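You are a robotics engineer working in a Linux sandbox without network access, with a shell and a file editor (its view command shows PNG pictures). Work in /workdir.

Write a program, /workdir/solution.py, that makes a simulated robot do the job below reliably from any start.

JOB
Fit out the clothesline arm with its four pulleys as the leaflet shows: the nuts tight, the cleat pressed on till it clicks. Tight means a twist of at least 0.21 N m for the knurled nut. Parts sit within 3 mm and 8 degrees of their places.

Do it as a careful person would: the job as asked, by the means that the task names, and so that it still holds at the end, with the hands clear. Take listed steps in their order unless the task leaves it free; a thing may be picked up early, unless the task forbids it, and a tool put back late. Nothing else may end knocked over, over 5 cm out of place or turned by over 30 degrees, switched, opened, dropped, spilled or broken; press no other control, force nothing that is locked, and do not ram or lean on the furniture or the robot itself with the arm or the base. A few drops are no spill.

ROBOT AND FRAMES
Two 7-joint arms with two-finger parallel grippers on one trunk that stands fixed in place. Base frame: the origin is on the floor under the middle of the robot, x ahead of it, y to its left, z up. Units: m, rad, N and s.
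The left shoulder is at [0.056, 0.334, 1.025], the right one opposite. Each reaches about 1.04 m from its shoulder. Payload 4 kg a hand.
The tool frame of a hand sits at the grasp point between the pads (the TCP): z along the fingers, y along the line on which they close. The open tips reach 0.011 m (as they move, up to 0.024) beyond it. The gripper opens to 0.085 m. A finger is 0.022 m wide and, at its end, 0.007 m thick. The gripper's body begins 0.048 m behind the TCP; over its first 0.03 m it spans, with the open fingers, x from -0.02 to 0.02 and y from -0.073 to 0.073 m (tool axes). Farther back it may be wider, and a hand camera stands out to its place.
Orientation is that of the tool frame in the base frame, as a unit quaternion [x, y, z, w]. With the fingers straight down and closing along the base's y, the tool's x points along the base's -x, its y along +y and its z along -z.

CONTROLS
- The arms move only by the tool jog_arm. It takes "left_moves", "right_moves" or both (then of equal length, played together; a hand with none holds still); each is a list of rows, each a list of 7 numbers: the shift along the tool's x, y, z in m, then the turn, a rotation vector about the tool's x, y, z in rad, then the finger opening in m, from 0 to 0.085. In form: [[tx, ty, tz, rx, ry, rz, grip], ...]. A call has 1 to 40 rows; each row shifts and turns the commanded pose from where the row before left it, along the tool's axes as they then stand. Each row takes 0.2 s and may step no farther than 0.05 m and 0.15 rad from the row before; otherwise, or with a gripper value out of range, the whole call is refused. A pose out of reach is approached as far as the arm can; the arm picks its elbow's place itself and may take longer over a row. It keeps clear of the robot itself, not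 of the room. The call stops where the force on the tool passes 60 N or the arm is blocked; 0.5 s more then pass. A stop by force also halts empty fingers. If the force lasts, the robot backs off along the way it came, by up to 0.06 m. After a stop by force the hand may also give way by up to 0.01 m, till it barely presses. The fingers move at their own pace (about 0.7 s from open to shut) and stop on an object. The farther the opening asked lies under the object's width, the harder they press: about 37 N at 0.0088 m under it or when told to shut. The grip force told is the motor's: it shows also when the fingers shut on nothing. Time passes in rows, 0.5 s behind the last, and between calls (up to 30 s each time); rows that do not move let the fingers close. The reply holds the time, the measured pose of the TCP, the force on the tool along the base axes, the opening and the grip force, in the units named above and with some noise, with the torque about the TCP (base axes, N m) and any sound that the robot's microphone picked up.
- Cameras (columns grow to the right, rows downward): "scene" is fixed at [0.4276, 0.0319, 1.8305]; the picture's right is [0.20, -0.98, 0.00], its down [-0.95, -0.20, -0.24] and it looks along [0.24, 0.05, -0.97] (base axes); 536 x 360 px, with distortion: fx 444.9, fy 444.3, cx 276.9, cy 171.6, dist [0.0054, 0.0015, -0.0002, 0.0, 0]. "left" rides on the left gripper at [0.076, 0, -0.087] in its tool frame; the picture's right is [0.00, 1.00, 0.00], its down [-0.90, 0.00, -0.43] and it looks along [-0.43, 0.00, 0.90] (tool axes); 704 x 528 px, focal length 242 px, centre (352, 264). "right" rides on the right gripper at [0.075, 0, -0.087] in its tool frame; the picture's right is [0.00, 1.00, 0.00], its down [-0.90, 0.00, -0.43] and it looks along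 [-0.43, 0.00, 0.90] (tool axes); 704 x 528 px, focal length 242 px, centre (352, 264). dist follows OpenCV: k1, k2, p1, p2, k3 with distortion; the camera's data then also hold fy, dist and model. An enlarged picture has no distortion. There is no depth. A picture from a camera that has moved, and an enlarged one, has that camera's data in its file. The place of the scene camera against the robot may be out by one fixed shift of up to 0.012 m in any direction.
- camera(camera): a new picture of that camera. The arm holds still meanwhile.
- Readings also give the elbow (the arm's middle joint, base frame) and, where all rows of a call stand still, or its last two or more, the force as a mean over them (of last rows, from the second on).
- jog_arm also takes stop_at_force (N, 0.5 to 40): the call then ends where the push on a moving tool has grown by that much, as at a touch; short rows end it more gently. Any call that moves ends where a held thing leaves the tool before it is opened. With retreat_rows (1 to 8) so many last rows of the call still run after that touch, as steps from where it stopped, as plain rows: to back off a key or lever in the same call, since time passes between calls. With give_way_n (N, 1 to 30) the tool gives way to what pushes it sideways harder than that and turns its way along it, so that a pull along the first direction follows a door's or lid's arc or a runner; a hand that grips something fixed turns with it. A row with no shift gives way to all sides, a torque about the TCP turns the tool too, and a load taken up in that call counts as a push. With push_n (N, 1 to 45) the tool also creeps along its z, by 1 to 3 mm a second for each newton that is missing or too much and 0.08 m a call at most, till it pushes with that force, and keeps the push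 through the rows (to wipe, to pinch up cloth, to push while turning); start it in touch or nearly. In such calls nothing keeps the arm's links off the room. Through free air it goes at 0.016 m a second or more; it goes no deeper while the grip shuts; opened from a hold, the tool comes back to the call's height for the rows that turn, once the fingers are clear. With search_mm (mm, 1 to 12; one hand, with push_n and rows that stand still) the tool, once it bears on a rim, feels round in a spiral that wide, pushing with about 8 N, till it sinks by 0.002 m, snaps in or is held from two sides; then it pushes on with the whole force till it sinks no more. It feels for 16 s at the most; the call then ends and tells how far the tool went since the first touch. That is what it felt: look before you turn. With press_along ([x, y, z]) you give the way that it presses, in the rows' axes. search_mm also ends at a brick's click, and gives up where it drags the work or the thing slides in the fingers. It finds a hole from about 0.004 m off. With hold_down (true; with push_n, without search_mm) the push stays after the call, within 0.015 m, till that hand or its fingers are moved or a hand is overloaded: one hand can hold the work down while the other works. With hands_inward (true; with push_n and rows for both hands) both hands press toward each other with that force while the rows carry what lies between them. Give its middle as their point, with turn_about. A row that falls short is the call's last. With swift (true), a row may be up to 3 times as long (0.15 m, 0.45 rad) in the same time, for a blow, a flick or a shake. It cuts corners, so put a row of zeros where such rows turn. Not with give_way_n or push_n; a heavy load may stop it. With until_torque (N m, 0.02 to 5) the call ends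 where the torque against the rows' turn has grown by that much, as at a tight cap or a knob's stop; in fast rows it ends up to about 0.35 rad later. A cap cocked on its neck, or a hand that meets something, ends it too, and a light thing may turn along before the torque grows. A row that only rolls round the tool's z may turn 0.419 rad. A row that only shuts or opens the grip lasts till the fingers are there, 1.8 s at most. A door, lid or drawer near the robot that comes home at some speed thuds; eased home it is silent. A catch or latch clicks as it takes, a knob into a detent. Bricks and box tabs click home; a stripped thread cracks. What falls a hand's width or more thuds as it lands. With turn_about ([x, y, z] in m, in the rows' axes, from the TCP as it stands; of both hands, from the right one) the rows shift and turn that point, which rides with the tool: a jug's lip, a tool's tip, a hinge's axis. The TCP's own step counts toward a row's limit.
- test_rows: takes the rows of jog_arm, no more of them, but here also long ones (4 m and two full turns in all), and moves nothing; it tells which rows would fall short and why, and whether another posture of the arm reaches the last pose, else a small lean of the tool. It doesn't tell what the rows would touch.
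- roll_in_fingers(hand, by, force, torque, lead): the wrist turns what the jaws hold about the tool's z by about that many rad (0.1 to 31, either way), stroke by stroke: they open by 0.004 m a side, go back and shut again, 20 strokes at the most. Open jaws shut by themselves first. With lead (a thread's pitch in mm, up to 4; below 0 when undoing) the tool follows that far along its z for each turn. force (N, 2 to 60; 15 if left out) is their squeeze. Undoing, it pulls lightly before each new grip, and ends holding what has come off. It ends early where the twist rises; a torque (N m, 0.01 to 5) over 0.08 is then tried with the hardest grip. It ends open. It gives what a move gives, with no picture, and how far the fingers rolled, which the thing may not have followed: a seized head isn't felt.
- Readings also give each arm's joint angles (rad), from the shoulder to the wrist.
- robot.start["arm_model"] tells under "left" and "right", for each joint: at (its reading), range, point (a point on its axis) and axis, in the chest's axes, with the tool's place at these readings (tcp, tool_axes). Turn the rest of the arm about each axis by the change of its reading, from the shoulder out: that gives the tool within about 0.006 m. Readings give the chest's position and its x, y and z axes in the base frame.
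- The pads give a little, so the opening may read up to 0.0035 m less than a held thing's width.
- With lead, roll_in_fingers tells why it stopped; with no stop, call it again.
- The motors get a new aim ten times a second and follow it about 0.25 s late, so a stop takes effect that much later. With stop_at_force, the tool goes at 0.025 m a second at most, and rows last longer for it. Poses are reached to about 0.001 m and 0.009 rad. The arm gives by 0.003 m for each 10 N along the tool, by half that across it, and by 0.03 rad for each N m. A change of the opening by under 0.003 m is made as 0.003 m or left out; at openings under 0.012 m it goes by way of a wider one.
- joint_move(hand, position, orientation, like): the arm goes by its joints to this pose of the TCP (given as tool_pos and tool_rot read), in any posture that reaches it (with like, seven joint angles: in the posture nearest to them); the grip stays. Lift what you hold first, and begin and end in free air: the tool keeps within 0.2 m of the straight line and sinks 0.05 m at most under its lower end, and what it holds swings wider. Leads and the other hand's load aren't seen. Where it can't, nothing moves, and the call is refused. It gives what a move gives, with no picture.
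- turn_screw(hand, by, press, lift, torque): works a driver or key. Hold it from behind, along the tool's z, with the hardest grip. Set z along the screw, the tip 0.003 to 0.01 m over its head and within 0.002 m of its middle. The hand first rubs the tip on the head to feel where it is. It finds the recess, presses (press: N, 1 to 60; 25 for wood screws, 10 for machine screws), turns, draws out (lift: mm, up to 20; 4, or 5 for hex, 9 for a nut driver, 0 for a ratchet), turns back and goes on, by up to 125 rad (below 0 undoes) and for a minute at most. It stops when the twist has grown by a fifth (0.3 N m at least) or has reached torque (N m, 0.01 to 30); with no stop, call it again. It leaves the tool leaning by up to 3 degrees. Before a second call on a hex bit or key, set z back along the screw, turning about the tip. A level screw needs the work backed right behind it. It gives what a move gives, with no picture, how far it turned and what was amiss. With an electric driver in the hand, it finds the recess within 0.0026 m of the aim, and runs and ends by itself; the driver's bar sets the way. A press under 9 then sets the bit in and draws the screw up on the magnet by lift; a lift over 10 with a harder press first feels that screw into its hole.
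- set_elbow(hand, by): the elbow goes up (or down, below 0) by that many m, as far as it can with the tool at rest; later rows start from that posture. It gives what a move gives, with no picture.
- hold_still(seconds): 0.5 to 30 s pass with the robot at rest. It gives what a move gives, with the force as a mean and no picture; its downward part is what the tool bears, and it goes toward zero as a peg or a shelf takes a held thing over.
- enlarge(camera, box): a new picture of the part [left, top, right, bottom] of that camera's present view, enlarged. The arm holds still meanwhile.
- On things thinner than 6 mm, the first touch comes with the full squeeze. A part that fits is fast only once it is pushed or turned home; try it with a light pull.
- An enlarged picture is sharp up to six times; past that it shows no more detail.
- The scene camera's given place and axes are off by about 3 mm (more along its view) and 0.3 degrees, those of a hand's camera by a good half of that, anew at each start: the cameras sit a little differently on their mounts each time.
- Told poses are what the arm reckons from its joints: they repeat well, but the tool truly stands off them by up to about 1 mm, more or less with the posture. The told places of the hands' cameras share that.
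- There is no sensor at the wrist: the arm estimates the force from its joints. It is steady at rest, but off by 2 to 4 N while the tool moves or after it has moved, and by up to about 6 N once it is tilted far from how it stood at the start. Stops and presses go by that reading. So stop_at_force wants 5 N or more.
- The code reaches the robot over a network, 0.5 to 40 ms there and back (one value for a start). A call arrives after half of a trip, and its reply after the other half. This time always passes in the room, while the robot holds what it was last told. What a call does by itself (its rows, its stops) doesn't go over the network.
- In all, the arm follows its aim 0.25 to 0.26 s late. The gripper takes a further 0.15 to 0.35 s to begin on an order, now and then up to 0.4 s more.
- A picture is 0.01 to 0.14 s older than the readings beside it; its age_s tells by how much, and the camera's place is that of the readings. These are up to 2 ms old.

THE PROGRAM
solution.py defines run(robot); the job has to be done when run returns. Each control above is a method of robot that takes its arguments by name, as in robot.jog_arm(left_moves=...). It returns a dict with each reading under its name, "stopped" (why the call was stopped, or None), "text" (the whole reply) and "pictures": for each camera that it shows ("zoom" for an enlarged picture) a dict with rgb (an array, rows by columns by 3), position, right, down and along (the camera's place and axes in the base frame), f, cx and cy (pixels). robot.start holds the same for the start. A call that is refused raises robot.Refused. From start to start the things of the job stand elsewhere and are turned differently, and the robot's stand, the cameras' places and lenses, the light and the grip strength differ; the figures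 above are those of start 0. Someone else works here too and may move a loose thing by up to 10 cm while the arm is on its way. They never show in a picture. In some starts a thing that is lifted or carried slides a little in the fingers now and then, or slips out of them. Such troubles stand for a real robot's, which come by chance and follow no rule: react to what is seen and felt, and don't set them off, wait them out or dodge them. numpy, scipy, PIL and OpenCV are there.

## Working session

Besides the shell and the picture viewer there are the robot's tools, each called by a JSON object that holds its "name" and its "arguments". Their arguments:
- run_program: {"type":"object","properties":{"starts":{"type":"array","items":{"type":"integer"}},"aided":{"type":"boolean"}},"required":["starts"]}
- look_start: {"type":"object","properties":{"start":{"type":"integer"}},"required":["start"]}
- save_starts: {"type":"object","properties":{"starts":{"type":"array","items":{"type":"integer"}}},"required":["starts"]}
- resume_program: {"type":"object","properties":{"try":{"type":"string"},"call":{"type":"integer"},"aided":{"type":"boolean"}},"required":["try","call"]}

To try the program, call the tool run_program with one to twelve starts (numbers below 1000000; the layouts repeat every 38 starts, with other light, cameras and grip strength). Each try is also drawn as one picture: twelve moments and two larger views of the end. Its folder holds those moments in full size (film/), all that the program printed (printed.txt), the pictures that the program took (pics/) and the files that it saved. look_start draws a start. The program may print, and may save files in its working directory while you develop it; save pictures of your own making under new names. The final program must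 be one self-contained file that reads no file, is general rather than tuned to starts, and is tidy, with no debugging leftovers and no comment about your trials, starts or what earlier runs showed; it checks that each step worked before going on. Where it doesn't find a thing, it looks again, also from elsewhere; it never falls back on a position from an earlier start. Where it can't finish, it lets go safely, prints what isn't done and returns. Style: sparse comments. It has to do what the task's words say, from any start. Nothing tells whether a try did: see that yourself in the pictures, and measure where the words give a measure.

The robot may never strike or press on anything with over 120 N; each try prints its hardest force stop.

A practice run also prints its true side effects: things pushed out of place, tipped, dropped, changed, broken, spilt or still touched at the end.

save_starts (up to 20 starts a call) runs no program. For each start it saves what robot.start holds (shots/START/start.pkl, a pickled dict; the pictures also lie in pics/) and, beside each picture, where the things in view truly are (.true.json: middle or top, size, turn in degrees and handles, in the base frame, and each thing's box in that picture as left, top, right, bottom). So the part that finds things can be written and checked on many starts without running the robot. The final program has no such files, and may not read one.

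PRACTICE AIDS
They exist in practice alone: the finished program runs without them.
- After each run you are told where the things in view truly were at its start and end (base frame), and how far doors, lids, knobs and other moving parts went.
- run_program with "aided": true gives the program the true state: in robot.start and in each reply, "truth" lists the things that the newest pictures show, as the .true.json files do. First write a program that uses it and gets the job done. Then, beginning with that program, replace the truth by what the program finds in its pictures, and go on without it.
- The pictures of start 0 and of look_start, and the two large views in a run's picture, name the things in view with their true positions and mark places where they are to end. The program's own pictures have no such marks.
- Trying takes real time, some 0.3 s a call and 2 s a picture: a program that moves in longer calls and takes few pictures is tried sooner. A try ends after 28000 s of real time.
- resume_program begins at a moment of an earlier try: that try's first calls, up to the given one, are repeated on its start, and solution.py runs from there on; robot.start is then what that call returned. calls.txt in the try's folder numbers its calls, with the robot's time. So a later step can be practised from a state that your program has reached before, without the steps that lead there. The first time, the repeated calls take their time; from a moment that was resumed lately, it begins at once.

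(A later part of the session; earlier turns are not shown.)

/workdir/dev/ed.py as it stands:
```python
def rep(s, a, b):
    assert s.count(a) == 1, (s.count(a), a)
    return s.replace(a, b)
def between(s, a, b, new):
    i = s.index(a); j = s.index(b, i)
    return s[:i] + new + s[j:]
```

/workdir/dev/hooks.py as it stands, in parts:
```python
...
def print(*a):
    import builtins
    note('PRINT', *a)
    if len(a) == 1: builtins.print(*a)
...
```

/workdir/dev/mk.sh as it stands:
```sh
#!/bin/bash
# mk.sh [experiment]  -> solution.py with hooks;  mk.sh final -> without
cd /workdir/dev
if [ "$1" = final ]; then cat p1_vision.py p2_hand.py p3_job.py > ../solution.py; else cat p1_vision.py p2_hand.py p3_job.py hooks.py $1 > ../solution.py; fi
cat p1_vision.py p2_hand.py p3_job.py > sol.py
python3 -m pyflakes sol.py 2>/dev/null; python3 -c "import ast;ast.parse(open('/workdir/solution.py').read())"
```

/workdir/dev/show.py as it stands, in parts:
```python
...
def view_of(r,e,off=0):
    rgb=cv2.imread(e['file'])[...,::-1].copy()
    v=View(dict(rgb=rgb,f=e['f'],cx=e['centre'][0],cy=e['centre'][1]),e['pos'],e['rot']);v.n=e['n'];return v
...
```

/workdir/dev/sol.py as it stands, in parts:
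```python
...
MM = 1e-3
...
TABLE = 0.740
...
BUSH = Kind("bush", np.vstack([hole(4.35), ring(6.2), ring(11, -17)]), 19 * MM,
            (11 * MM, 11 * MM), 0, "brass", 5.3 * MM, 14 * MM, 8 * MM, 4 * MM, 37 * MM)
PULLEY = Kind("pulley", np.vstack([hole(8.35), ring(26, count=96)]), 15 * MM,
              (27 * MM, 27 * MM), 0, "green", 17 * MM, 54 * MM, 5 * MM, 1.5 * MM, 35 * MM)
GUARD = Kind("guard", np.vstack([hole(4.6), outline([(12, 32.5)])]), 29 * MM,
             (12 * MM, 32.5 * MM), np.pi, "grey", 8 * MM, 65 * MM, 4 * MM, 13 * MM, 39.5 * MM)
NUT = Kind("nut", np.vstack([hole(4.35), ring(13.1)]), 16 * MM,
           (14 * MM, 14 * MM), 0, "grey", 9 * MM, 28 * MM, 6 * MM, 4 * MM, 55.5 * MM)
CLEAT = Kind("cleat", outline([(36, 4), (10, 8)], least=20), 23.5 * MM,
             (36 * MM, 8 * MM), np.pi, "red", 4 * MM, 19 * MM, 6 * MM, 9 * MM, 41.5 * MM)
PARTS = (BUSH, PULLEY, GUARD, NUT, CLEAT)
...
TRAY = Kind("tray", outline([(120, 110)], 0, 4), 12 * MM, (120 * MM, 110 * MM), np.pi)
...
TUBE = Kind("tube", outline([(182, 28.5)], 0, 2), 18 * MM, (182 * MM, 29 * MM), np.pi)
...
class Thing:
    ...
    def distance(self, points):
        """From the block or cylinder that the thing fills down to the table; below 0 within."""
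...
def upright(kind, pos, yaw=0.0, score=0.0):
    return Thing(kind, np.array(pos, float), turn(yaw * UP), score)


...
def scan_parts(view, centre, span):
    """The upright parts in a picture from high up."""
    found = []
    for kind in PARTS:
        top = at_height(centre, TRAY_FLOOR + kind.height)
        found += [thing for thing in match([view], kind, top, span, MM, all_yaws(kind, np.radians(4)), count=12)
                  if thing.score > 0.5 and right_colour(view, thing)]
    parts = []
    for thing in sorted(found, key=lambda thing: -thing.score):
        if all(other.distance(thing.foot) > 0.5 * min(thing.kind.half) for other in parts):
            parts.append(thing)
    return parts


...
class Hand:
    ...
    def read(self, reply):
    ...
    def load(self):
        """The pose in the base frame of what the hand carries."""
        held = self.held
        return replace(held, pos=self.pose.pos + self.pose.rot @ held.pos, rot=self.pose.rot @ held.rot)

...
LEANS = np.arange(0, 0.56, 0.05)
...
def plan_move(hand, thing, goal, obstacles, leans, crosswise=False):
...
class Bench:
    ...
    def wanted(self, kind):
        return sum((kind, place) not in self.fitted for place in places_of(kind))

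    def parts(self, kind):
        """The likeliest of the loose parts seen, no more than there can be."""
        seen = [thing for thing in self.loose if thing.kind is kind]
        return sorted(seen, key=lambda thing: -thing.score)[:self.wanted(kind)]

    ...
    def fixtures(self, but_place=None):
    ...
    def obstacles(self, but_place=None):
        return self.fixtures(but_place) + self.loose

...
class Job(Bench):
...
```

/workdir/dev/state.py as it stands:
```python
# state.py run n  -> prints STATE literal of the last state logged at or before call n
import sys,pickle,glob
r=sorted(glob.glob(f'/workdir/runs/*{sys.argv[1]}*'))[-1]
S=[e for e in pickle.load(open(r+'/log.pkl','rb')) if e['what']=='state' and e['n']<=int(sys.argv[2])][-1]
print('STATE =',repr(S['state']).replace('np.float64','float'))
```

{"name": "run_program", "arguments": {"starts": [2,77,79,81,83,85,86,89,90,91,92,94]}}

```text
start 2: the program ran to its end; ended at 1079 s after 510 calls; force stops 0; side effects: none; picture: runs/035_start2/film.png
truly, at the start (base frame, m): clothesline arm middle [0.68, 0.046, 0.77], turned -86.0 degrees; pulley bush middle [0.553, 0.454, 0.753], turned -93.0 degrees; line pulley middle [0.708, 0.416, 0.751], turned -93.0 degrees; line guard middle [0.729, -0.214, 0.758], turned -94.0 degrees; pulley bush middle [0.551, 0.4, 0.753], turned -93.0 degrees; line pulley middle [0.703, 0.316, 0.751], turned -93.0 degrees; line guard middle [0.725, -0.268, 0.758], turned -94.0 degrees; pulley bush middle [0.548, 0.346, 0.753], turned -93.0 degrees; line pulley middle [0.622, 0.42, 0.751], turned -93.0 degrees; line guard middle [0.721, -0.322, 0.758], turned -94.0 degrees; pulley bush middle [0.546, 0.292, 0.753], turned -93.0 degrees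; line pulley middle [0.617, 0.32, 0.751], turned -93.0 degrees; line guard middle [0.718, -0.376, 0.758], turned -94.0 degrees; knurled nut middle [0.646, -0.208, 0.752], turned -94.0 degrees; knurled nut middle [0.642, -0.262, 0.752], turned -94.0 degrees; knurled nut middle [0.639, -0.316, 0.752], turned -94.0 degrees
truly, at the end (base frame, m): clothesline arm middle [0.657, 0.049, 0.77], turned -83.0 degrees; pulley bush middle [0.661, 0.018, 0.767], turned 166.0 degrees; line pulley middle [0.651, 0.097, 0.768], turned -121.0 degrees; line guard middle [0.641, 0.177, 0.765], turned -83.0 degrees; pulley bush middle [0.642, 0.176, 0.767], turned 143.0 degrees; line pulley middle [0.661, 0.018, 0.767], turned -119.0 degrees; line guard middle [0.651, 0.096, 0.765], turned -83.0 degrees; pulley bush middle [0.651, 0.097, 0.767], turned -116.0 degrees; line pulley middle [0.671, -0.061, 0.768], turned -132.0 degrees; line guard middle [0.661, 0.018, 0.765], turned -83.0 degrees; pulley bush middle [0.671, -0.061, 0.767], turned -177.0 degrees; line pulley middle [0.642, 0.176, 0.768], turned -106.0 degrees; line guard middle [0.671, -0.062, 0.765], turned 97.0 degrees; knurled nut middle [0.661, 0.018, 0.788], turned 71.0 degrees; knurled nut middle [0.641, 0.176, 0.788], turned -99.0 degrees; knurled nut middle [0.651, 0.097, 0.788], turned 171.0 degrees
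the left hand did not get there: stopped in row 7 (left hand): the held thing left the tool; the commanded pose is now the measured one; trying again
the left hand did not get there: stopped in row 10 (left hand): the held thing left the tool; the commanded pose is now the measured one; trying again

start 77: the program ran to its end; ended at 1017 s after 483 calls; force stops 0; side effects: none; picture: runs/035_start77/film.png
truly, at the start (base frame, m): clothesline arm middle [0.695, 0.134, 0.77], turned -99.0 degrees; pulley bush middle [0.513, 0.585, 0.753], turned -87.0 degrees; line pulley middle [0.671, 0.563, 0.751], turned -87.0 degrees; line guard middle [0.709, -0.102, 0.758], turned -90.0 degrees; pulley bush middle [0.516, 0.532, 0.753], turned -87.0 degrees; line pulley middle [0.676, 0.463, 0.751], turned -87.0 degrees; line guard middle [0.71, -0.156, 0.758], turned -90.0 degrees; pulley bush middle [0.519, 0.478, 0.753], turned -87.0 degrees; line pulley middle [0.585, 0.558, 0.751], turned -87.0 degrees; line guard middle [0.71, -0.21, 0.758], turned -90.0 degrees; pulley bush middle [0.522, 0.424, 0.753], turned -87.0 degrees; line pulley middle [0.59, 0.458, 0.751], turned -87.0 degrees; line guard middle [0.711, -0.264, 0.758], turned -90.0 degrees; knurled nut middle [0.626, -0.103, 0.752], turned -90.0 degrees; knurled nut middle [0.627, -0.157, 0.752], turned -90.0 degrees; knurled nut middle [0.627, -0.211, 0.752], turned -90.0 degrees
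truly, at the end (base frame, m): clothesline arm middle [0.681, 0.14, 0.77], turned -98.0 degrees; pulley bush middle [0.677, 0.109, 0.767], turned 144.0 degrees; line pulley middle [0.677, 0.108, 0.768], turned -127.0 degrees; line guard middle [0.699, 0.267, 0.765], turned 82.0 degrees; pulley bush middle [0.687, 0.188, 0.767], turned -117.0 degrees; line pulley middle [0.698, 0.267, 0.768], turned -106.0 degrees; line guard middle [0.688, 0.187, 0.765], turned -98.0 degrees; pulley bush middle [0.699, 0.267, 0.767], turned -111.0 degrees; line pulley middle [0.687, 0.188, 0.767], turned -123.0 degrees; line guard middle [0.677, 0.109, 0.765], turned -98.0 degrees; pulley bush middle [0.666, 0.029, 0.767], turned 164.0 degrees; line pulley middle [0.666, 0.029, 0.768], turned -128.0 degrees; line guard middle [0.666, 0.028, 0.765], turned -98.0 degrees; knurled nut middle [0.677, 0.108, 0.788], turned 90.0 degrees; knurled nut middle [0.688, 0.188, 0.788], turned -176.0 degrees; knurled nut middle [0.699, 0.267, 0.788], turned -168.0 degrees
the bush was not gripped; trying again

start 79: the program ran to its end; ended at 1024 s after 488 calls; force stops 0; side effects: none; picture: runs/035_start79/film.png
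truly, at the start (base frame, m): clothesline arm middle [0.755, 0.056, 0.77], turned -90.0 degrees; pulley bush middle [0.617, 0.456, 0.753], turned -86.0 degrees; line pulley middle [0.775, 0.435, 0.751], turned -86.0 degrees; line guard middle [0.779, -0.207, 0.758], turned -95.0 degrees; pulley bush middle [0.621, 0.402, 0.753], turned -86.0 degrees; line pulley middle [0.782, 0.335, 0.751], turned -86.0 degrees; line guard middle [0.774, -0.261, 0.758], turned -95.0 degrees; pulley bush middle [0.625, 0.348, 0.753], turned -86.0 degrees; line pulley middle [0.689, 0.43, 0.751], turned -86.0 degrees; line guard middle [0.769, -0.315, 0.758], turned -95.0 degrees; pulley bush middle [0.628, 0.294, 0.753], turned -86.0 degrees; line pulley middle [0.696, 0.33, 0.751], turned -86.0 degrees; line guard middle [0.765, -0.369, 0.758], turned -95.0 degrees; knurled nut middle [0.696, -0.2, 0.752], turned -95.0 degrees; knurled nut middle [0.691, -0.254, 0.752], turned -95.0 degrees; knurled nut middle [0.687, -0.308, 0.752], turned -95.0 degrees
truly, at the end (base frame, m): clothesline arm middle [0.655, 0.063, 0.77], turned -77.0 degrees; pulley bush middle [0.68, -0.046, 0.767], turned 143.0 degrees; line pulley middle [0.68, -0.046, 0.768], turned -123.0 degrees; line guard middle [0.627, 0.187, 0.765], turned -78.0 degrees; pulley bush middle [0.628, 0.188, 0.767], turned -105.0 degrees; line pulley middle [0.662, 0.032, 0.768], turned -112.0 degrees; line guard middle [0.644, 0.11, 0.765], turned -78.0 degrees; pulley bush middle [0.645, 0.11, 0.767], turned -108.0 degrees; line pulley middle [0.645, 0.11, 0.768], turned -115.0 degrees; line guard middle [0.663, 0.031, 0.765], turned -78.0 degrees; pulley bush middle [0.662, 0.032, 0.767], turned -27.0 degrees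; line pulley middle [0.627, 0.188, 0.768], turned -100.0 degrees; line guard middle [0.68, -0.047, 0.765], turned -77.0 degrees; knurled nut middle [0.662, 0.032, 0.788], turned 82.0 degrees; knurled nut middle [0.645, 0.11, 0.788], turned 171.0 degrees; knurled nut middle [0.627, 0.188, 0.788], turned 172.0 degrees

start 81: the program ran to its end; ended at 932 s after 422 calls; force stops 0; side effects: none; picture: runs/035_start81/film.png
truly, at the start (base frame, m): clothesline arm middle [0.661, 0.102, 0.77], turned -87.0 degrees; pulley bush middle [0.527, 0.502, 0.753], turned -90.0 degrees; line pulley middle [0.682, 0.47, 0.751], turned -90.0 degrees; line guard middle [0.715, -0.143, 0.758], turned -78.0 degrees; pulley bush middle [0.526, 0.448, 0.753], turned -90.0 degrees; line pulley middle [0.682, 0.37, 0.751], turned -90.0 degrees; line guard middle [0.727, -0.195, 0.758], turned -78.0 degrees; pulley bush middle [0.526, 0.394, 0.753], turned -90.0 degrees; line pulley middle [0.596, 0.47, 0.751], turned -90.0 degrees; line guard middle [0.739, -0.248, 0.758], turned -78.0 degrees; pulley bush middle [0.526, 0.34, 0.753], turned -90.0 degrees; line pulley middle [0.596, 0.37, 0.751], turned -90.0 degrees; line guard middle [0.75, -0.301, 0.758], turned -78.0 degrees; knurled nut middle [0.634, -0.16, 0.752], turned -78.0 degrees; knurled nut middle [0.646, -0.213, 0.752], turned -78.0 degrees; knurled nut middle [0.657, -0.266, 0.752], turned -78.0 degrees
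truly, at the end (base frame, m): clothesline arm middle [0.662, 0.104, 0.77], turned -87.0 degrees; pulley bush middle [0.663, 0.072, 0.767], turned 156.0 degrees; line pulley middle [0.659, 0.152, 0.768], turned -120.0 degrees; line guard middle [0.656, 0.232, 0.765], turned -88.0 degrees; pulley bush middle [0.655, 0.231, 0.767], turned -115.0 degrees; line pulley middle [0.656, 0.231, 0.768], turned -104.0 degrees; line guard middle [0.668, -0.008, 0.765], turned 92.0 degrees; pulley bush middle [0.66, 0.152, 0.767], turned -115.0 degrees; line pulley middle [0.667, -0.008, 0.768], turned -134.0 degrees; line guard middle [0.659, 0.152, 0.765], turned 93.0 degrees; pulley bush middle [0.668, -0.008, 0.767], turned 150.0 degrees; line pulley middle [0.663, 0.072, 0.767], turned -118.0 degrees; line guard middle [0.664, 0.071, 0.765], turned 93.0 degrees; knurled nut middle [0.664, 0.072, 0.788], turned 106.0 degrees; knurled nut middle [0.66, 0.152, 0.788], turned 178.0 degrees; knurled nut middle [0.655, 0.231, 0.788], turned -173.0 degrees

start 83: the program ran to its end; ended at 898 s after 427 calls; force stops 0; side effects: none; picture: runs/035_start83/film.png
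truly, at the start (base frame, m): clothesline arm middle [0.601, 0.088, 0.77], turned -80.0 degrees; pulley bush middle [0.48, 0.497, 0.753], turned -86.0 degrees; line pulley middle [0.638, 0.477, 0.751], turned -86.0 degrees; line guard middle [0.6, -0.159, 0.758], turned -90.0 degrees; pulley bush middle [0.484, 0.443, 0.753], turned -86.0 degrees; line pulley middle [0.645, 0.378, 0.751], turned -86.0 degrees; line guard middle [0.6, -0.213, 0.758], turned -90.0 degrees; pulley bush middle [0.488, 0.389, 0.753], turned -86.0 degrees; line pulley middle [0.552, 0.471, 0.751], turned -86.0 degrees; line guard middle [0.6, -0.267, 0.758], turned -90.0 degrees; pulley bush middle [0.492, 0.336, 0.753], turned -86.0 degrees; line pulley middle [0.559, 0.371, 0.751], turned -86.0 degrees; line guard middle [0.6, -0.321, 0.758], turned -90.0 degrees; knurled nut middle [0.517, -0.159, 0.752], turned -90.0 degrees; knurled nut middle [0.517, -0.213, 0.752], turned -90.0 degrees; knurled nut middle [0.517, -0.267, 0.752], turned -90.0 degrees
truly, at the end (base frame, m): clothesline arm middle [0.6, 0.088, 0.77], turned -80.0 degrees; pulley bush middle [0.605, 0.057, 0.767], turned 167.0 degrees; line pulley middle [0.618, -0.023, 0.768], turned -133.0 degrees; line guard middle [0.577, 0.214, 0.765], turned -81.0 degrees; pulley bush middle [0.591, 0.135, 0.767], turned -79.0 degrees; line pulley middle [0.591, 0.135, 0.768], turned -112.0 degrees; line guard middle [0.591, 0.135, 0.765], turned -80.0 degrees; pulley bush middle [0.578, 0.214, 0.767], turned -108.0 degrees; line pulley middle [0.605, 0.056, 0.768], turned -127.0 degrees; line guard middle [0.605, 0.057, 0.765], turned -78.0 degrees; pulley bush middle [0.618, -0.023, 0.767], turned -49.0 degrees; line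 pulley middle [0.578, 0.214, 0.768], turned -105.0 degrees; line guard middle [0.619, -0.022, 0.765], turned -78.0 degrees; knurled nut middle [0.577, 0.214, 0.788], turned -174.0 degrees; knurled nut middle [0.605, 0.057, 0.788], turned 143.0 degrees; knurled nut middle [0.591, 0.135, 0.788], turned 169.0 degrees
the bush was not gripped; trying again

start 85: the program ran to its end; ended at 933 s after 430 calls; force stops 0; side effects: none; picture: runs/035_start85/film.png
truly, at the start (base frame, m): clothesline arm middle [0.739, 0.099, 0.77], turned -77.0 degrees; pulley bush middle [0.597, 0.506, 0.753], turned -92.0 degrees; line pulley middle [0.752, 0.47, 0.751], turned -92.0 degrees; line guard middle [0.75, -0.159, 0.758], turned -90.0 degrees; pulley bush middle [0.596, 0.452, 0.753], turned -92.0 degrees; line pulley middle [0.749, 0.37, 0.751], turned -92.0 degrees; line guard middle [0.75, -0.213, 0.758], turned -90.0 degrees; pulley bush middle [0.594, 0.399, 0.753], turned -92.0 degrees; line pulley middle [0.666, 0.473, 0.751], turned -92.0 degrees; line guard middle [0.75, -0.267, 0.758], turned -90.0 degrees; pulley bush middle [0.592, 0.345, 0.753], turned -92.0 degrees; line pulley middle [0.663, 0.373, 0.751], turned -92.0 degrees; line guard middle [0.75, -0.321, 0.758], turned -90.0 degrees; knurled nut middle [0.667, -0.159, 0.752], turned -90.0 degrees; knurled nut middle [0.667, -0.213, 0.752], turned -90.0 degrees; knurled nut middle [0.667, -0.267, 0.752], turned -90.0 degrees
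truly, at the end (base frame, m): clothesline arm middle [0.633, 0.077, 0.77], turned -70.0 degrees; pulley bush middle [0.645, 0.046, 0.767], turned 153.0 degrees; line pulley middle [0.672, -0.028, 0.768], turned -136.0 degrees; line guard middle [0.589, 0.197, 0.765], turned -69.0 degrees; pulley bush middle [0.617, 0.121, 0.767], turned -126.0 degrees; line pulley middle [0.645, 0.046, 0.767], turned -121.0 degrees; line guard middle [0.672, -0.029, 0.765], turned -71.0 degrees; pulley bush middle [0.589, 0.197, 0.767], turned -112.0 degrees; line pulley middle [0.589, 0.197, 0.767], turned -120.0 degrees; line guard middle [0.617, 0.121, 0.765], turned -70.0 degrees; pulley bush middle [0.672, -0.029, 0.767], turned 176.0 degrees; line pulley middle [0.617, 0.122, 0.768], turned -118.0 degrees; line guard middle [0.644, 0.046, 0.765], turned 110.0 degrees; knurled nut middle [0.644, 0.047, 0.788], turned 77.0 degrees; knurled nut middle [0.617, 0.122, 0.788], turned 174.0 degrees; knurled nut middle [0.589, 0.197, 0.788], turned 179.0 degrees

start 86: the program ran to its end; ended at 830 s after 391 calls; force stops 0; side effects: none; picture: runs/035_start86/film.png
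truly, at the start (base frame, m): clothesline arm middle [0.557, 0.084, 0.77], turned -98.0 degrees; pulley bush middle [0.468, 0.503, 0.753], turned -89.0 degrees; line pulley middle [0.625, 0.476, 0.751], turned -89.0 degrees; line guard middle [0.6, -0.159, 0.758], turned -90.0 degrees; pulley bush middle [0.47, 0.449, 0.753], turned -89.0 degrees; line pulley middle [0.627, 0.376, 0.751], turned -89.0 degrees; line guard middle [0.6, -0.213, 0.758], turned -90.0 degrees; pulley bush middle [0.471, 0.395, 0.753], turned -89.0 degrees; line pulley middle [0.539, 0.474, 0.751], turned -89.0 degrees; line guard middle [0.6, -0.267, 0.758], turned -90.0 degrees; pulley bush middle [0.472, 0.341, 0.753], turned -89.0 degrees; line pulley middle [0.541, 0.374, 0.751], turned -89.0 degrees; line guard middle [0.6, -0.321, 0.758], turned -90.0 degrees; knurled nut middle [0.517, -0.159, 0.752], turned -90.0 degrees; knurled nut middle [0.517, -0.213, 0.752], turned -90.0 degrees; knurled nut middle [0.517, -0.267, 0.752], turned -90.0 degrees
truly, at the end (base frame, m): clothesline arm middle [0.554, 0.084, 0.77], turned -98.0 degrees; pulley bush middle [0.549, 0.052, 0.767], turned 139.0 degrees; line pulley middle [0.537, -0.027, 0.768], turned -140.0 degrees; line guard middle [0.573, 0.211, 0.765], turned -99.0 degrees; pulley bush middle [0.573, 0.211, 0.767], turned -122.0 degrees; line pulley middle [0.549, 0.052, 0.768], turned -123.0 degrees; line guard middle [0.561, 0.132, 0.765], turned -99.0 degrees; pulley bush middle [0.561, 0.131, 0.767], turned -120.0 degrees; line pulley middle [0.561, 0.132, 0.768], turned -127.0 degrees; line guard middle [0.549, 0.052, 0.765], turned -98.0 degrees; pulley bush middle [0.537, -0.027, 0.767], turned -57.0 degrees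; line pulley middle [0.573, 0.21, 0.767], turned -110.0 degrees; line guard middle [0.537, -0.027, 0.765], turned -98.0 degrees; knurled nut middle [0.573, 0.211, 0.788], turned -176.0 degrees; knurled nut middle [0.561, 0.131, 0.788], turned 149.0 degrees; knurled nut middle [0.549, 0.052, 0.788], turned 168.0 degrees

start 89: the program ran to its end; ended at 908 s after 411 calls; force stops 0; side effects: none; picture: runs/035_start89/film.png
truly, at the start (base frame, m): clothesline arm middle [0.664, 0.036, 0.77], turned -96.0 degrees; pulley bush middle [0.574, 0.442, 0.753], turned -81.0 degrees; line pulley middle [0.733, 0.436, 0.751], turned -81.0 degrees; line guard middle [0.695, -0.201, 0.758], turned -86.0 degrees; pulley bush middle [0.582, 0.389, 0.753], turned -81.0 degrees; line pulley middle [0.749, 0.337, 0.751], turned -81.0 degrees; line guard middle [0.699, -0.255, 0.758], turned -86.0 degrees; pulley bush middle [0.591, 0.336, 0.753], turned -81.0 degrees; line pulley middle [0.648, 0.423, 0.751], turned -81.0 degrees; line guard middle [0.702, -0.309, 0.758], turned -86.0 degrees; pulley bush middle [0.599, 0.282, 0.753], turned -81.0 degrees; line pulley middle [0.664, 0.324, 0.751], turned -81.0 degrees; line guard middle [0.705, -0.363, 0.758], turned -86.0 degrees; knurled nut middle [0.612, -0.206, 0.752], turned -86.0 degrees; knurled nut middle [0.616, -0.26, 0.752], turned -86.0 degrees; knurled nut middle [0.619, -0.314, 0.752], turned -86.0 degrees
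truly, at the end (base frame, m): clothesline arm middle [0.662, 0.036, 0.77], turned -96.0 degrees; pulley bush middle [0.65, -0.075, 0.767], turned -48.0 degrees; line pulley middle [0.667, 0.083, 0.768], turned -112.0 degrees; line guard middle [0.675, 0.163, 0.765], turned -96.0 degrees; pulley bush middle [0.668, 0.083, 0.767], turned -101.0 degrees; line pulley middle [0.65, -0.075, 0.767], turned -116.0 degrees; line guard middle [0.667, 0.083, 0.765], turned -96.0 degrees; pulley bush middle [0.676, 0.163, 0.767], turned -95.0 degrees; line pulley middle [0.675, 0.163, 0.767], turned -105.0 degrees; line guard middle [0.65, -0.076, 0.765], turned -96.0 degrees; pulley bush middle [0.658, 0.004, 0.767], turned -15.0 degrees; line pulley middle [0.658, 0.004, 0.768], turned -109.0 degrees; line guard middle [0.659, 0.003, 0.765], turned 84.0 degrees; knurled nut middle [0.659, 0.004, 0.788], turned 70.0 degrees; knurled nut middle [0.667, 0.083, 0.788], turned 169.0 degrees; knurled nut middle [0.676, 0.163, 0.788], turned -169.0 degrees

start 90: the program ran to its end; ended at 936 s after 462 calls; force stops 0; side effects: none; picture: runs/035_start90/film.png
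truly, at the start (base frame, m): clothesline arm middle [0.625, 0.132, 0.77], turned -87.0 degrees; pulley bush middle [0.512, 0.56, 0.753], turned -91.0 degrees; line pulley middle [0.668, 0.526, 0.751], turned -91.0 degrees; line guard middle [0.648, -0.105, 0.758], turned -86.0 degrees; pulley bush middle [0.512, 0.506, 0.753], turned -91.0 degrees; line pulley middle [0.666, 0.426, 0.751], turned -91.0 degrees; line guard middle [0.651, -0.159, 0.758], turned -86.0 degrees; pulley bush middle [0.511, 0.452, 0.753], turned -91.0 degrees; line pulley middle [0.582, 0.527, 0.751], turned -91.0 degrees; line guard middle [0.654, -0.213, 0.758], turned -86.0 degrees; pulley bush middle [0.51, 0.398, 0.753], turned -91.0 degrees; line pulley middle [0.58, 0.427, 0.751], turned -91.0 degrees; line guard middle [0.658, -0.267, 0.758], turned -86.0 degrees; knurled nut middle [0.565, -0.11, 0.752], turned -86.0 degrees; knurled nut middle [0.568, -0.164, 0.752], turned -86.0 degrees; knurled nut middle [0.572, -0.218, 0.752], turned -86.0 degrees
truly, at the end (base frame, m): clothesline arm middle [0.623, 0.13, 0.77], turned -87.0 degrees; pulley bush middle [0.625, 0.099, 0.767], turned 168.0 degrees; line pulley middle [0.62, 0.178, 0.768], turned -123.0 degrees; line guard middle [0.617, 0.258, 0.765], turned -88.0 degrees; pulley bush middle [0.62, 0.179, 0.767], turned -126.0 degrees; line pulley middle [0.625, 0.099, 0.768], turned -124.0 degrees; line guard middle [0.621, 0.179, 0.765], turned -87.0 degrees; pulley bush middle [0.616, 0.258, 0.767], turned -115.0 degrees; line pulley middle [0.63, 0.018, 0.767], turned -140.0 degrees; line guard middle [0.625, 0.099, 0.765], turned -86.0 degrees; pulley bush middle [0.63, 0.018, 0.767], turned 160.0 degrees;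 line pulley middle [0.616, 0.258, 0.768], turned -110.0 degrees; line guard middle [0.63, 0.019, 0.765], turned -87.0 degrees; knurled nut middle [0.616, 0.258, 0.788], turned -172.0 degrees; knurled nut middle [0.625, 0.099, 0.788], turned 159.0 degrees; knurled nut middle [0.621, 0.178, 0.788], turned 177.0 degrees
the cleat was not gripped; trying again

start 91: the program ran to its end; ended at 1103 s after 543 calls; force stops 0; side effects: none; picture: runs/035_start91/film.png
truly, at the start (base frame, m): clothesline arm middle [0.745, -0.056, 0.77], turned -89.0 degrees; pulley bush middle [0.588, 0.377, 0.753], turned -100.0 degrees; line pulley middle [0.736, 0.319, 0.751], turned -100.0 degrees; line guard middle [0.758, -0.294, 0.758], turned -83.0 degrees; pulley bush middle [0.578, 0.324, 0.753], turned -100.0 degrees; line pulley middle [0.718, 0.22, 0.751], turned -100.0 degrees; line guard middle [0.764, -0.347, 0.758], turned -83.0 degrees; pulley bush middle [0.568, 0.271, 0.753], turned -100.0 degrees; line pulley middle [0.651, 0.334, 0.751], turned -100.0 degrees; line guard middle [0.77, -0.401, 0.758], turned -83.0 degrees; pulley bush middle [0.559, 0.218, 0.753], turned -100.0 degrees; line pulley middle [0.633, 0.236, 0.751], turned -100.0 degrees; line guard middle [0.777, -0.454, 0.758], turned -83.0 degrees; knurled nut middle [0.676, -0.303, 0.752], turned -83.0 degrees; knurled nut middle [0.682, -0.357, 0.752], turned -83.0 degrees; knurled nut middle [0.688, -0.41, 0.752], turned -83.0 degrees
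truly, at the end (base frame, m): clothesline arm middle [0.674, -0.08, 0.77], turned -78.0 degrees; pulley bush middle [0.698, -0.189, 0.767], turned 134.0 degrees; line pulley middle [0.681, -0.111, 0.768], turned -135.0 degrees; line guard middle [0.648, 0.045, 0.765], turned 102.0 degrees; pulley bush middle [0.664, -0.033, 0.767], turned -131.0 degrees; line pulley middle [0.664, -0.033, 0.768], turned -122.0 degrees; line guard middle [0.664, -0.034, 0.765], turned 102.0 degrees; pulley bush middle [0.647, 0.044, 0.767], turned -121.0 degrees; line pulley middle [0.698, -0.19, 0.767], turned -142.0 degrees; line guard middle [0.681, -0.111, 0.765], turned 103.0 degrees; pulley bush middle [0.681, -0.111, 0.767], turned -167.0 degrees; line pulley middle [0.647, 0.044, 0.768], turned -118.0 degrees; line guard middle [0.698, -0.19, 0.765], turned 102.0 degrees; knurled nut middle [0.698, -0.19, 0.788], turned -146.0 degrees; knurled nut middle [0.664, -0.033, 0.788], turned 154.0 degrees; knurled nut middle [0.647, 0.045, 0.788], turned 170.0 degrees
the clothesline arm is not where it was; trying again

start 92: the program ran to its end; ended at 1015 s after 464 calls; force stops 0; side effects: none; picture: runs/035_start92/film.png
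truly, at the start (base frame, m): clothesline arm middle [0.7, 0.102, 0.77], turned -97.0 degrees; pulley bush middle [0.546, 0.499, 0.753], turned -89.0 degrees; line pulley middle [0.703, 0.471, 0.751], turned -89.0 degrees; line guard middle [0.694, -0.146, 0.758], turned -90.0 degrees; pulley bush middle [0.547, 0.445, 0.753], turned -89.0 degrees; line pulley middle [0.705, 0.371, 0.751], turned -89.0 degrees; line guard middle [0.695, -0.2, 0.758], turned -90.0 degrees; pulley bush middle [0.548, 0.391, 0.753], turned -89.0 degrees; line pulley middle [0.617, 0.47, 0.751], turned -89.0 degrees; line guard middle [0.695, -0.254, 0.758], turned -90.0 degrees; pulley bush middle [0.549, 0.337, 0.753], turned -89.0 degrees; line pulley middle [0.619, 0.37, 0.751], turned -89.0 degrees; line guard middle [0.695, -0.308, 0.758], turned -90.0 degrees; knurled nut middle [0.611, -0.147, 0.752], turned -90.0 degrees; knurled nut middle [0.612, -0.201, 0.752], turned -90.0 degrees; knurled nut middle [0.612, -0.255, 0.752], turned -90.0 degrees
truly, at the end (base frame, m): clothesline arm middle [0.68, 0.087, 0.77], turned -98.0 degrees; pulley bush middle [0.675, 0.056, 0.767], turned 144.0 degrees; line pulley middle [0.687, 0.135, 0.768], turned -123.0 degrees; line guard middle [0.698, 0.214, 0.765], turned -98.0 degrees; pulley bush middle [0.698, 0.214, 0.767], turned -118.0 degrees; line pulley middle [0.698, 0.215, 0.768], turned -107.0 degrees; line guard middle [0.687, 0.135, 0.765], turned -98.0 degrees; pulley bush middle [0.687, 0.135, 0.767], turned -118.0 degrees; line pulley middle [0.675, 0.056, 0.768], turned -111.0 degrees; line guard middle [0.676, 0.055, 0.765], turned -98.0 degrees; pulley bush middle [0.663, -0.023, 0.767], turned 176.0 degrees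; line pulley middle [0.663, -0.023, 0.768], turned -134.0 degrees; line guard middle [0.664, -0.024, 0.765], turned -99.0 degrees; knurled nut middle [0.675, 0.056, 0.788], turned 83.0 degrees; knurled nut middle [0.698, 0.214, 0.788], turned -179.0 degrees; knurled nut middle [0.686, 0.135, 0.788], turned 178.0 degrees
the clothesline arm is not where it was; trying again

start 94: the program ran to its end; ended at 1046 s after 460 calls; force stops 0; side effects: none; picture: runs/035_start94/film.png
truly, at the start (base frame, m): clothesline arm middle [0.721, -0.074, 0.77], turned -84.0 degrees; pulley bush middle [0.616, 0.339, 0.753], turned -84.0 degrees; line pulley middle [0.774, 0.323, 0.751], turned -84.0 degrees; line guard middle [0.75, -0.309, 0.758], turned -90.0 degrees; pulley bush middle [0.621, 0.285, 0.753], turned -84.0 degrees; line pulley middle [0.784, 0.224, 0.751], turned -84.0 degrees; line guard middle [0.75, -0.363, 0.758], turned -90.0 degrees; pulley bush middle [0.627, 0.231, 0.753], turned -84.0 degrees; line pulley middle [0.689, 0.315, 0.751], turned -84.0 degrees; line guard middle [0.75, -0.417, 0.758], turned -90.0 degrees; pulley bush middle [0.632, 0.177, 0.753], turned -84.0 degrees; line pulley middle [0.699, 0.215, 0.751], turned -84.0 degrees; line guard middle [0.75, -0.471, 0.758], turned -90.0 degrees; knurled nut middle [0.667, -0.309, 0.752], turned -90.0 degrees; knurled nut middle [0.667, -0.363, 0.752], turned -90.0 degrees; knurled nut middle [0.667, -0.417, 0.752], turned -90.0 degrees
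truly, at the end (base frame, m): clothesline arm middle [0.676, -0.088, 0.77], turned -77.0 degrees; pulley bush middle [0.683, -0.12, 0.767], turned -50.0 degrees; line pulley middle [0.7, -0.198, 0.768], turned -122.0 degrees; line guard middle [0.648, 0.036, 0.765], turned -77.0 degrees; pulley bush middle [0.647, 0.037, 0.767], turned -105.0 degrees; line pulley middle [0.682, -0.12, 0.768], turned -111.0 degrees; line guard middle [0.666, -0.041, 0.765], turned 103.0 degrees; pulley bush middle [0.665, -0.041, 0.767], turned -104.0 degrees; line pulley middle [0.665, -0.041, 0.768], turned -114.0 degrees; line guard middle [0.683, -0.12, 0.765], turned 103.0 degrees; pulley bush middle [0.701, -0.198, 0.767], turned -143.0 degrees; line pulley middle [0.647, 0.037, 0.768], turned -101.0 degrees; line guard middle [0.701, -0.198, 0.765], turned -77.0 degrees; knurled nut middle [0.701, -0.197, 0.788], turned 57.0 degrees; knurled nut middle [0.648, 0.037, 0.788], turned 163.0 degrees; knurled nut middle [0.665, -0.041, 0.788], turned 162.0 degrees
no cleat can be brought to its place; trying again
no cleat can be brought to its place; trying again
no cleat can be brought to its place; trying again
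no cleat can be brought to its place; trying again
no cleat can be brought to its place; trying again
Stopped: no cleat can be brought to its place. Not fitted: cleat 5.
```

```bash
cd /workdir; grep -v '^    @' runs/035_start94/notes.txt | awk '/^FIT.*cleat/{c=1} c' | grep -E -v '^  #' | cut -c1-260 | head -16; echo; grep -v '^    @' runs/023_start18/notes.txt | awk '/^FIT.*cleat/{c=1} c' | grep -E -v '^  #' | cut -c1-260 | head -8; cd dev; python3 state.py 035_start94 9999 | cut -c1-900
```

```text
FIT [387] cleat 4
SPARE_SPOT [387] cleat
  -> cleat [537.  -91.  763.5] yaw 12.8 tilt 0.0 s1.00 [0.   0.   0.22]
PRINT no cleat can be brought to its place; trying again
FREE_HANDS [390] 
FIND_RAIL [390] 
  rail tube [647.86  36.77 758.  ] yaw -77.3 tilt 0.0 s0.00
TAKE_UP_AGAIN [396] cleat 4
SIGHT_PART [398]  cleat 4
ROUND_UP [399] cleat
TAKE_STOCK [399] 
  stock [('tr', 700, 267, 80), ('tr', 681, -390, 82), ('cl', 604, -388, 64), ('cl', 590, -372, 57)]
SPARE_SPOT [401] cleat
  -> cleat [516.   53.  763.5] yaw 12.7 tilt 0.0 s1.00 [0.   0.   0.22]
PRINT no cleat can be brought to its place; trying again
FREE_HANDS [404] 

FIT [388] cleat 4
TAKE [388] right cleat [ 609.  -389.   767.5] yaw 92.0 tilt 0.0 s0.76 lean 0.00 cross False take -1.54 put 0.23 cost 3.9
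NOTE_HOLD [393]
  held cleat [ 0.41 -0.   10.  ] [3.14 0.   0.  ] s0.87 w18.9 par [0.45 0.28 0.  ]
MOUNT [394] right cleat [ 606.94 -390.01  767.5 ] yaw 89.9 tilt 0.0 s0.76 lean 0.00 cross False take -1.54 put 0.23 cost 3.9 4
CHECK_HOLD [396]
CHECK_HOLD [398]
PRINT cleat 4 gap 1.4 entry [0.03 0.35 1.4 ]
STATE = {'rail': ('tube', [0.6475045063710826, 0.037336404777247825, 0.758], -1.3476044542948016), 'trays': [('tray', [0.6819999999999999, -0.39, 0.752], 0.0), ('tray', [0.7, 0.26799999999999996, 0.752], 0.1047197551196598)], 'loose': [('cleat', [0.604, -0.388, 0.7675], 1.6057029118347832), ('cleat', [0.589, -0.372, 0.7675], 1.6057029118347832)], 'fitted': [('bush', 0), ('bush', 1), ('bush', 2), ('bush', 3), ('pulley', 0), ('pulley', 1), ('pulley', 2), ('pulley', 3), ('guard', 0), ('guard', 1), ('guard', 2), ('guard', 3), ('nut', 0), ('nut', 1), ('nut', 2), ('nut', 3)], 'cams': [([0.07509078797140681, -0.0011598485024340813, -0.08357351312765371], [[0.0022154217316112793, -0.901400361350785, -0.4329011439846574], [0.99999738829906, 0.0017541641972245458, 0.0014650266305785559], [-0.0005611958464765991, -0.4329032590281675, 0.9014018933760973]], {'f': 241.7, 'cx': 352.0, 'cy': 264.0}), ([
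```

View /workdir/runs/035_start94/film.png

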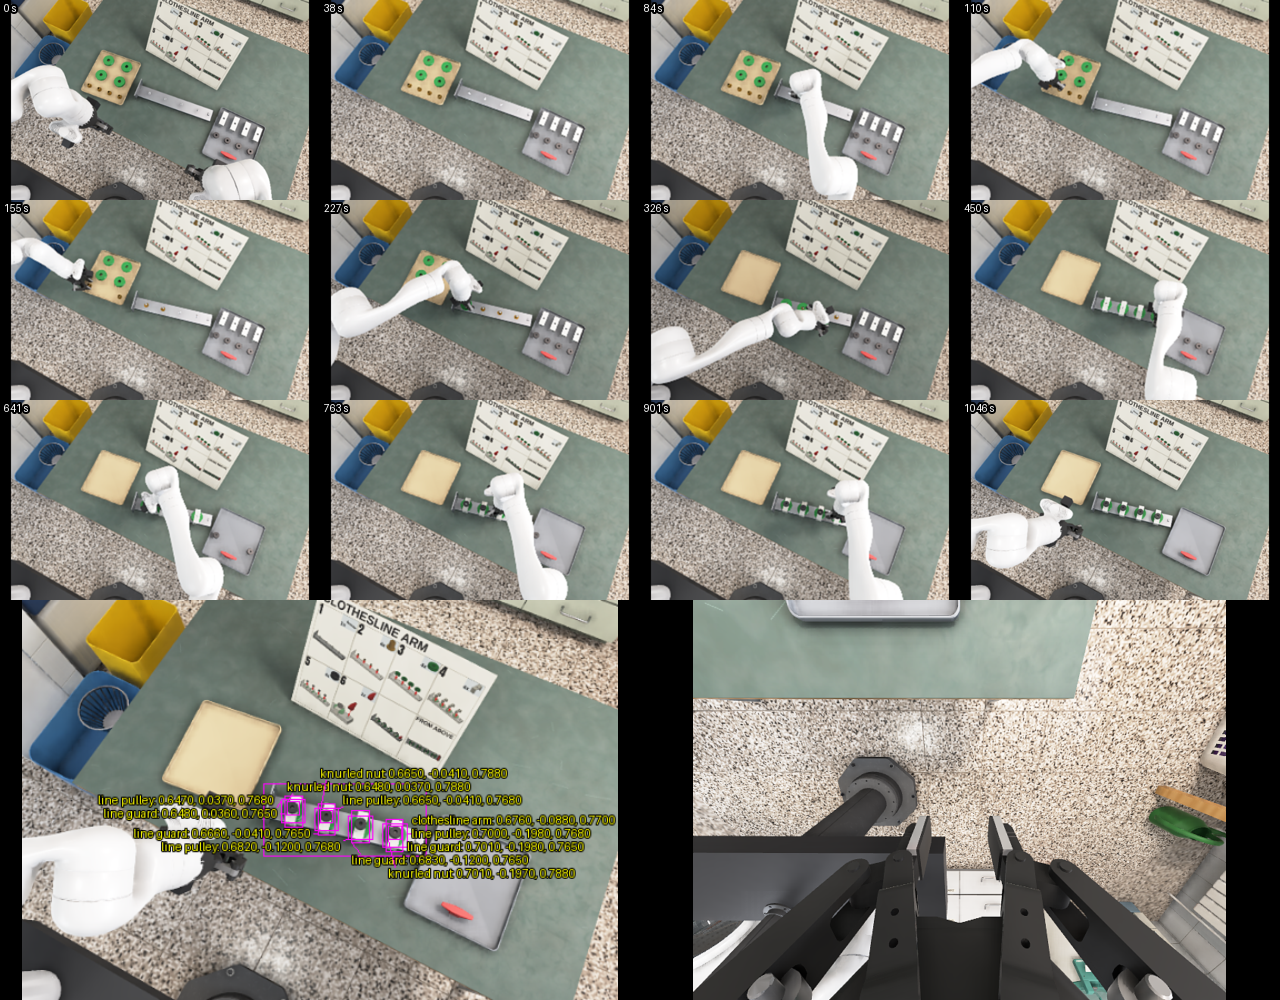

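```bash
cd /workdir/dev; python3 - <<'E'
from ed import *
p=open('p3_job.py').read()
p=rep(p,"return self.fixtures(but_place) + self.loose","return self.fixtures(but_place) + [thing for thing in self.loose if thing in self.parts(thing.kind)]")
open('p3_job.py','w').write(p)
p=open('p1_vision.py').read()
p=rep(p,"other.distance(thing.foot) > 0.5 * min(thing.kind.half)","other.distance(thing.foot) > min(0.5 * max(thing.kind.half), 9 * MM)")
open('p1_vision.py','w').write(p)
E
./mk.sh; cat > t24.py <<'E'
import pickle,glob,sys
from sol import *
import sol
class R: pass
K = {k.name: k for k in (BUSH, PULLEY, GUARD, NUT, CLEAT, TRAY, TUBE)}
T = lambda t: upright(K[t[0]], t[1], t[2], 0.8)
start=pickle.load(open(sorted(glob.glob('/workdir/shots/*/start.pkl'))[0],'rb'))
r=R(); r.start=start
for run in sorted(glob.glob('/workdir/runs/03[25]_*'))+sorted(glob.glob('/workdir/runs/023_*')):
    out=[]
    for e in pickle.load(open(run+'/log.pkl','rb')):
        if e['what']!='state': continue
        st=e['state']; job=Job(r)
        job.rail = T(st['rail']); job.trays = [T(t) for t in st['trays']]; job.loose = [T(t) for t in st['loose']]
        job.fitted = [(K[k], p) for k, p in st['fitted']]
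        if len(job.fitted)==0: out.append('surplus '+str({k.name:sum(t.kind is k for t in job.loose)-job.wanted(k) for k in PARTS if sum(t.kind is k for t in job.loose)!=job.wanted(k)}))
        if len(job.fitted)==16:
            seat=job.seat(CLEAT,4)
            pl=[p for h in job.hands for t in job.parts(CLEAT) for p in plan_move(h,t,seat,job.obstacles(4),LEANS)]
            out.append(f'cleat plans {len(pl)} best {min([p.cost for p in pl],default=-1):.1f}')
    print(run[-12:],*out)
E
python3 t24.py
```

```text
/032_start11 surplus {} cleat plans 17 best 3.9
s/032_start2 surplus {'cleat': 1}
s/032_start3 surplus {} cleat plans 12 best 3.9
/032_start38 surplus {} cleat plans 16 best 4.0
/032_start39 surplus {} cleat plans 22 best 3.9
/032_start42 surplus {} cleat plans 14 best 3.9
/032_start43 surplus {} cleat plans 17 best 4.0
/032_start44 surplus {} cleat plans 17 best 3.9
/032_start50 surplus {} cleat plans 15 best 4.0
/032_start55 surplus {} cleat plans 14 best 3.9
/032_start57 surplus {} cleat plans 12 best 4.0
s/032_start8 surplus {} cleat plans 24 best 3.7
s/035_start2 surplus {'cleat': 1} cleat plans 14 best 3.9
/035_start77 surplus {} cleat plans 22 best 3.9
/035_start79 surplus {} cleat plans 12 best 3.9
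/035_start81 surplus {} cleat plans 17 best 4.0
/035_start83 surplus {} cleat plans 23 best 3.9
/035_start85 surplus {} cleat plans 15 best 3.9
/035_start86 surplus {} cleat plans 24 best 3.9
/035_start89 surplus {} cleat plans 16 best 4.0
/035_start90 surplus {} cleat plans 24 best 3.9
/035_start91 surplus {} cleat plans 12 best 3.9
/035_start92 surplus {} cleat plans 20 best 3.9
/035_start94 surplus {'cleat': 1} cleat plans 12 best 3.9
/023_start10 surplus {} cleat plans 24 best 3.9
/023_start13 surplus {} cleat plans 16 best 4.0
/023_start14 surplus {} cleat plans 24 best 3.9
/023_start16 surplus {} cleat plans 20 best 3.9
/023_start17 surplus {} cleat plans 15 best 3.9
/023_start18 surplus {} cleat plans 12 best 3.9
/023_start19 surplus {} cleat plans 12 best 4.0
/023_start41 surplus {} cleat plans 12 best 3.9
/023_start47 surplus {} cleat plans 12 best 4.3
/023_start49 surplus {'bush': -2, 'nut': 1} cleat plans 17 best 3.9
/023_start53 surplus {} cleat plans 12 best 3.9
s/023_start7 surplus {} cleat plans 23 best 3.9
```

```bash
cd /workdir/dev; python3 - <<'E'
from ed import *
p=open('p1_vision.py').read()
p=rep(p,"other.distance(thing.foot) > min(0.5 * max(thing.kind.half), 9 * MM)","other.distance(thing.foot) > 0.5 * min(thing.kind.half) + 4 * MM")
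open('p1_vision.py','w').write(p)
E
./mk.sh; head -22 show.py
```

```text
import pickle,sys,glob,importlib
from sol import *
from v0 import sheet
np.set_printoptions(precision=2,suppress=True,linewidth=200)
KINDS={k.name:k for k in globals().copy().values() if isinstance(k,Kind)}
KINDS.update({(k.name,i):x for k in PARTS for i,x in enumerate((k,*FALLEN[k]))})
def folder(r):
    return r if '/' in r else sorted(glob.glob(f'/workdir/runs/*{r}'))[-1]
def load(r):
    r=folder(r);log=pickle.load(open(r+'/log.pkl','rb'))
    files=sorted(glob.glob(r+'/pics/*_zoom.png'),key=lambda p:int(p.split('/')[-1].split('_')[0]))
    views=[e for e in log if e['what']=='view']
    for e,f in zip(views[::-1],files[::-1]): e['file']=f
    return r,log
def view_of(r,e,off=0):
    rgb=cv2.imread(e['file'])[...,::-1].copy()
    v=View(dict(rgb=rgb,f=e['f'],cx=e['centre'][0],cy=e['centre'][1]),e['pos'],e['rot']);v.n=e['n'];return v
def hand_of(e):
    h=Hand.__new__(Hand);h.pose=Pose(e['tpos'],e['trot']);h.width=e['width'];return h
def draw(im,v,t,col=(255,0,0)):
    for p in v.project(t.pos+t.kind.edges[:,:3]@t.rot.T):
        if abs(p).max()<3000: cv2.circle(im,(int(p[0]*8),int(p[1]*8)),10,col,-1,cv2.LINE_AA,3)
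```

```bash
cd /workdir/dev; cat > t25.py <<'E'
from show import *
from multiprocessing import Pool
def one(run):
    r,log=load(run); out=[]
    for e in [e for e in log if e['what']=='view' and e['tpos'][2]>1.04 and e['n']<45 and 'file' in e]:
        y=e['tpos'][1]
        if abs(y-0.06)<0.03: continue
        v=view_of(r,e); c=np.array([e['tpos'][0]+0.17,y,TABLE])
        f=scan_parts(v,c,(0.25,0.37))
        out.append(''.join(f"{k.name[0]}{sum(t.kind is k for t in f)}" for k in PARTS if any(t.kind is k for t in f)))
    return run[-11:]+' '+' '.join(out)
with Pool(6) as p: print('\n'.join(p.map(one,sorted(glob.glob('/workdir/runs/035_*'))+['/workdir/runs/023_start49','/workdir/runs/032_start2'])))
E
timeout 560 python3 t25.py
```

```text
/035_start2 g4n4c1 g4n4c1 b4p4 b4p4
035_start77 g4n4c1 g4n4c1 b4p4 b4p4
035_start79 g4n4c1 g4n4c1 g4n4c1 b4p4 b4p4
035_start81 g4n4c1 g4n4c1 b4p4 b4p4
035_start83 g4n4c1 g4n4c1 b4p4 b4p4
035_start85 g4n4c1 g4n4c1 b4p4 b4p4
035_start86 g4n4c1 g4n4c1 b4p4 b4p4
035_start89 g4n4c1 g4n4c1 b4p4 b4p4
035_start90 g4n4c1 g4n4c1 b4p4 b4p4
035_start91 g4n4c1 g4n4c1 b4p4 b4p4
035_start92 g4n4c1 g4n4c1 b4p4 b4p4 b4p4
035_start94 g4n4c1 g4n4c1 b4p4 b4p4
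023_start49 g4n4c1 g4n4c1 b4p4 b4p4
/032_start2 g4n4c1 g4n4c1 b4p4 b4p4
```

```bash
cd /workdir/dev; ./mk.sh final; cp p1_vision.py p1.v036; cp p2_hand.py p2.v036; cp p3_job.py p3.v036; cd ..; md5sum solution.py; grep -n -E 'open\(|pickle|truth|DEV|print\(' solution.py; grep -n '#' solution.py | cut -c1-140 | wc -l
```

```text
2ce9bda9e3e960c99590753cdfb96cec  solution.py
1349:                print(f"{trouble}; trying again")
1362:        print(f"Stopped: {reason}. Not fitted: {missing}.")
31
```

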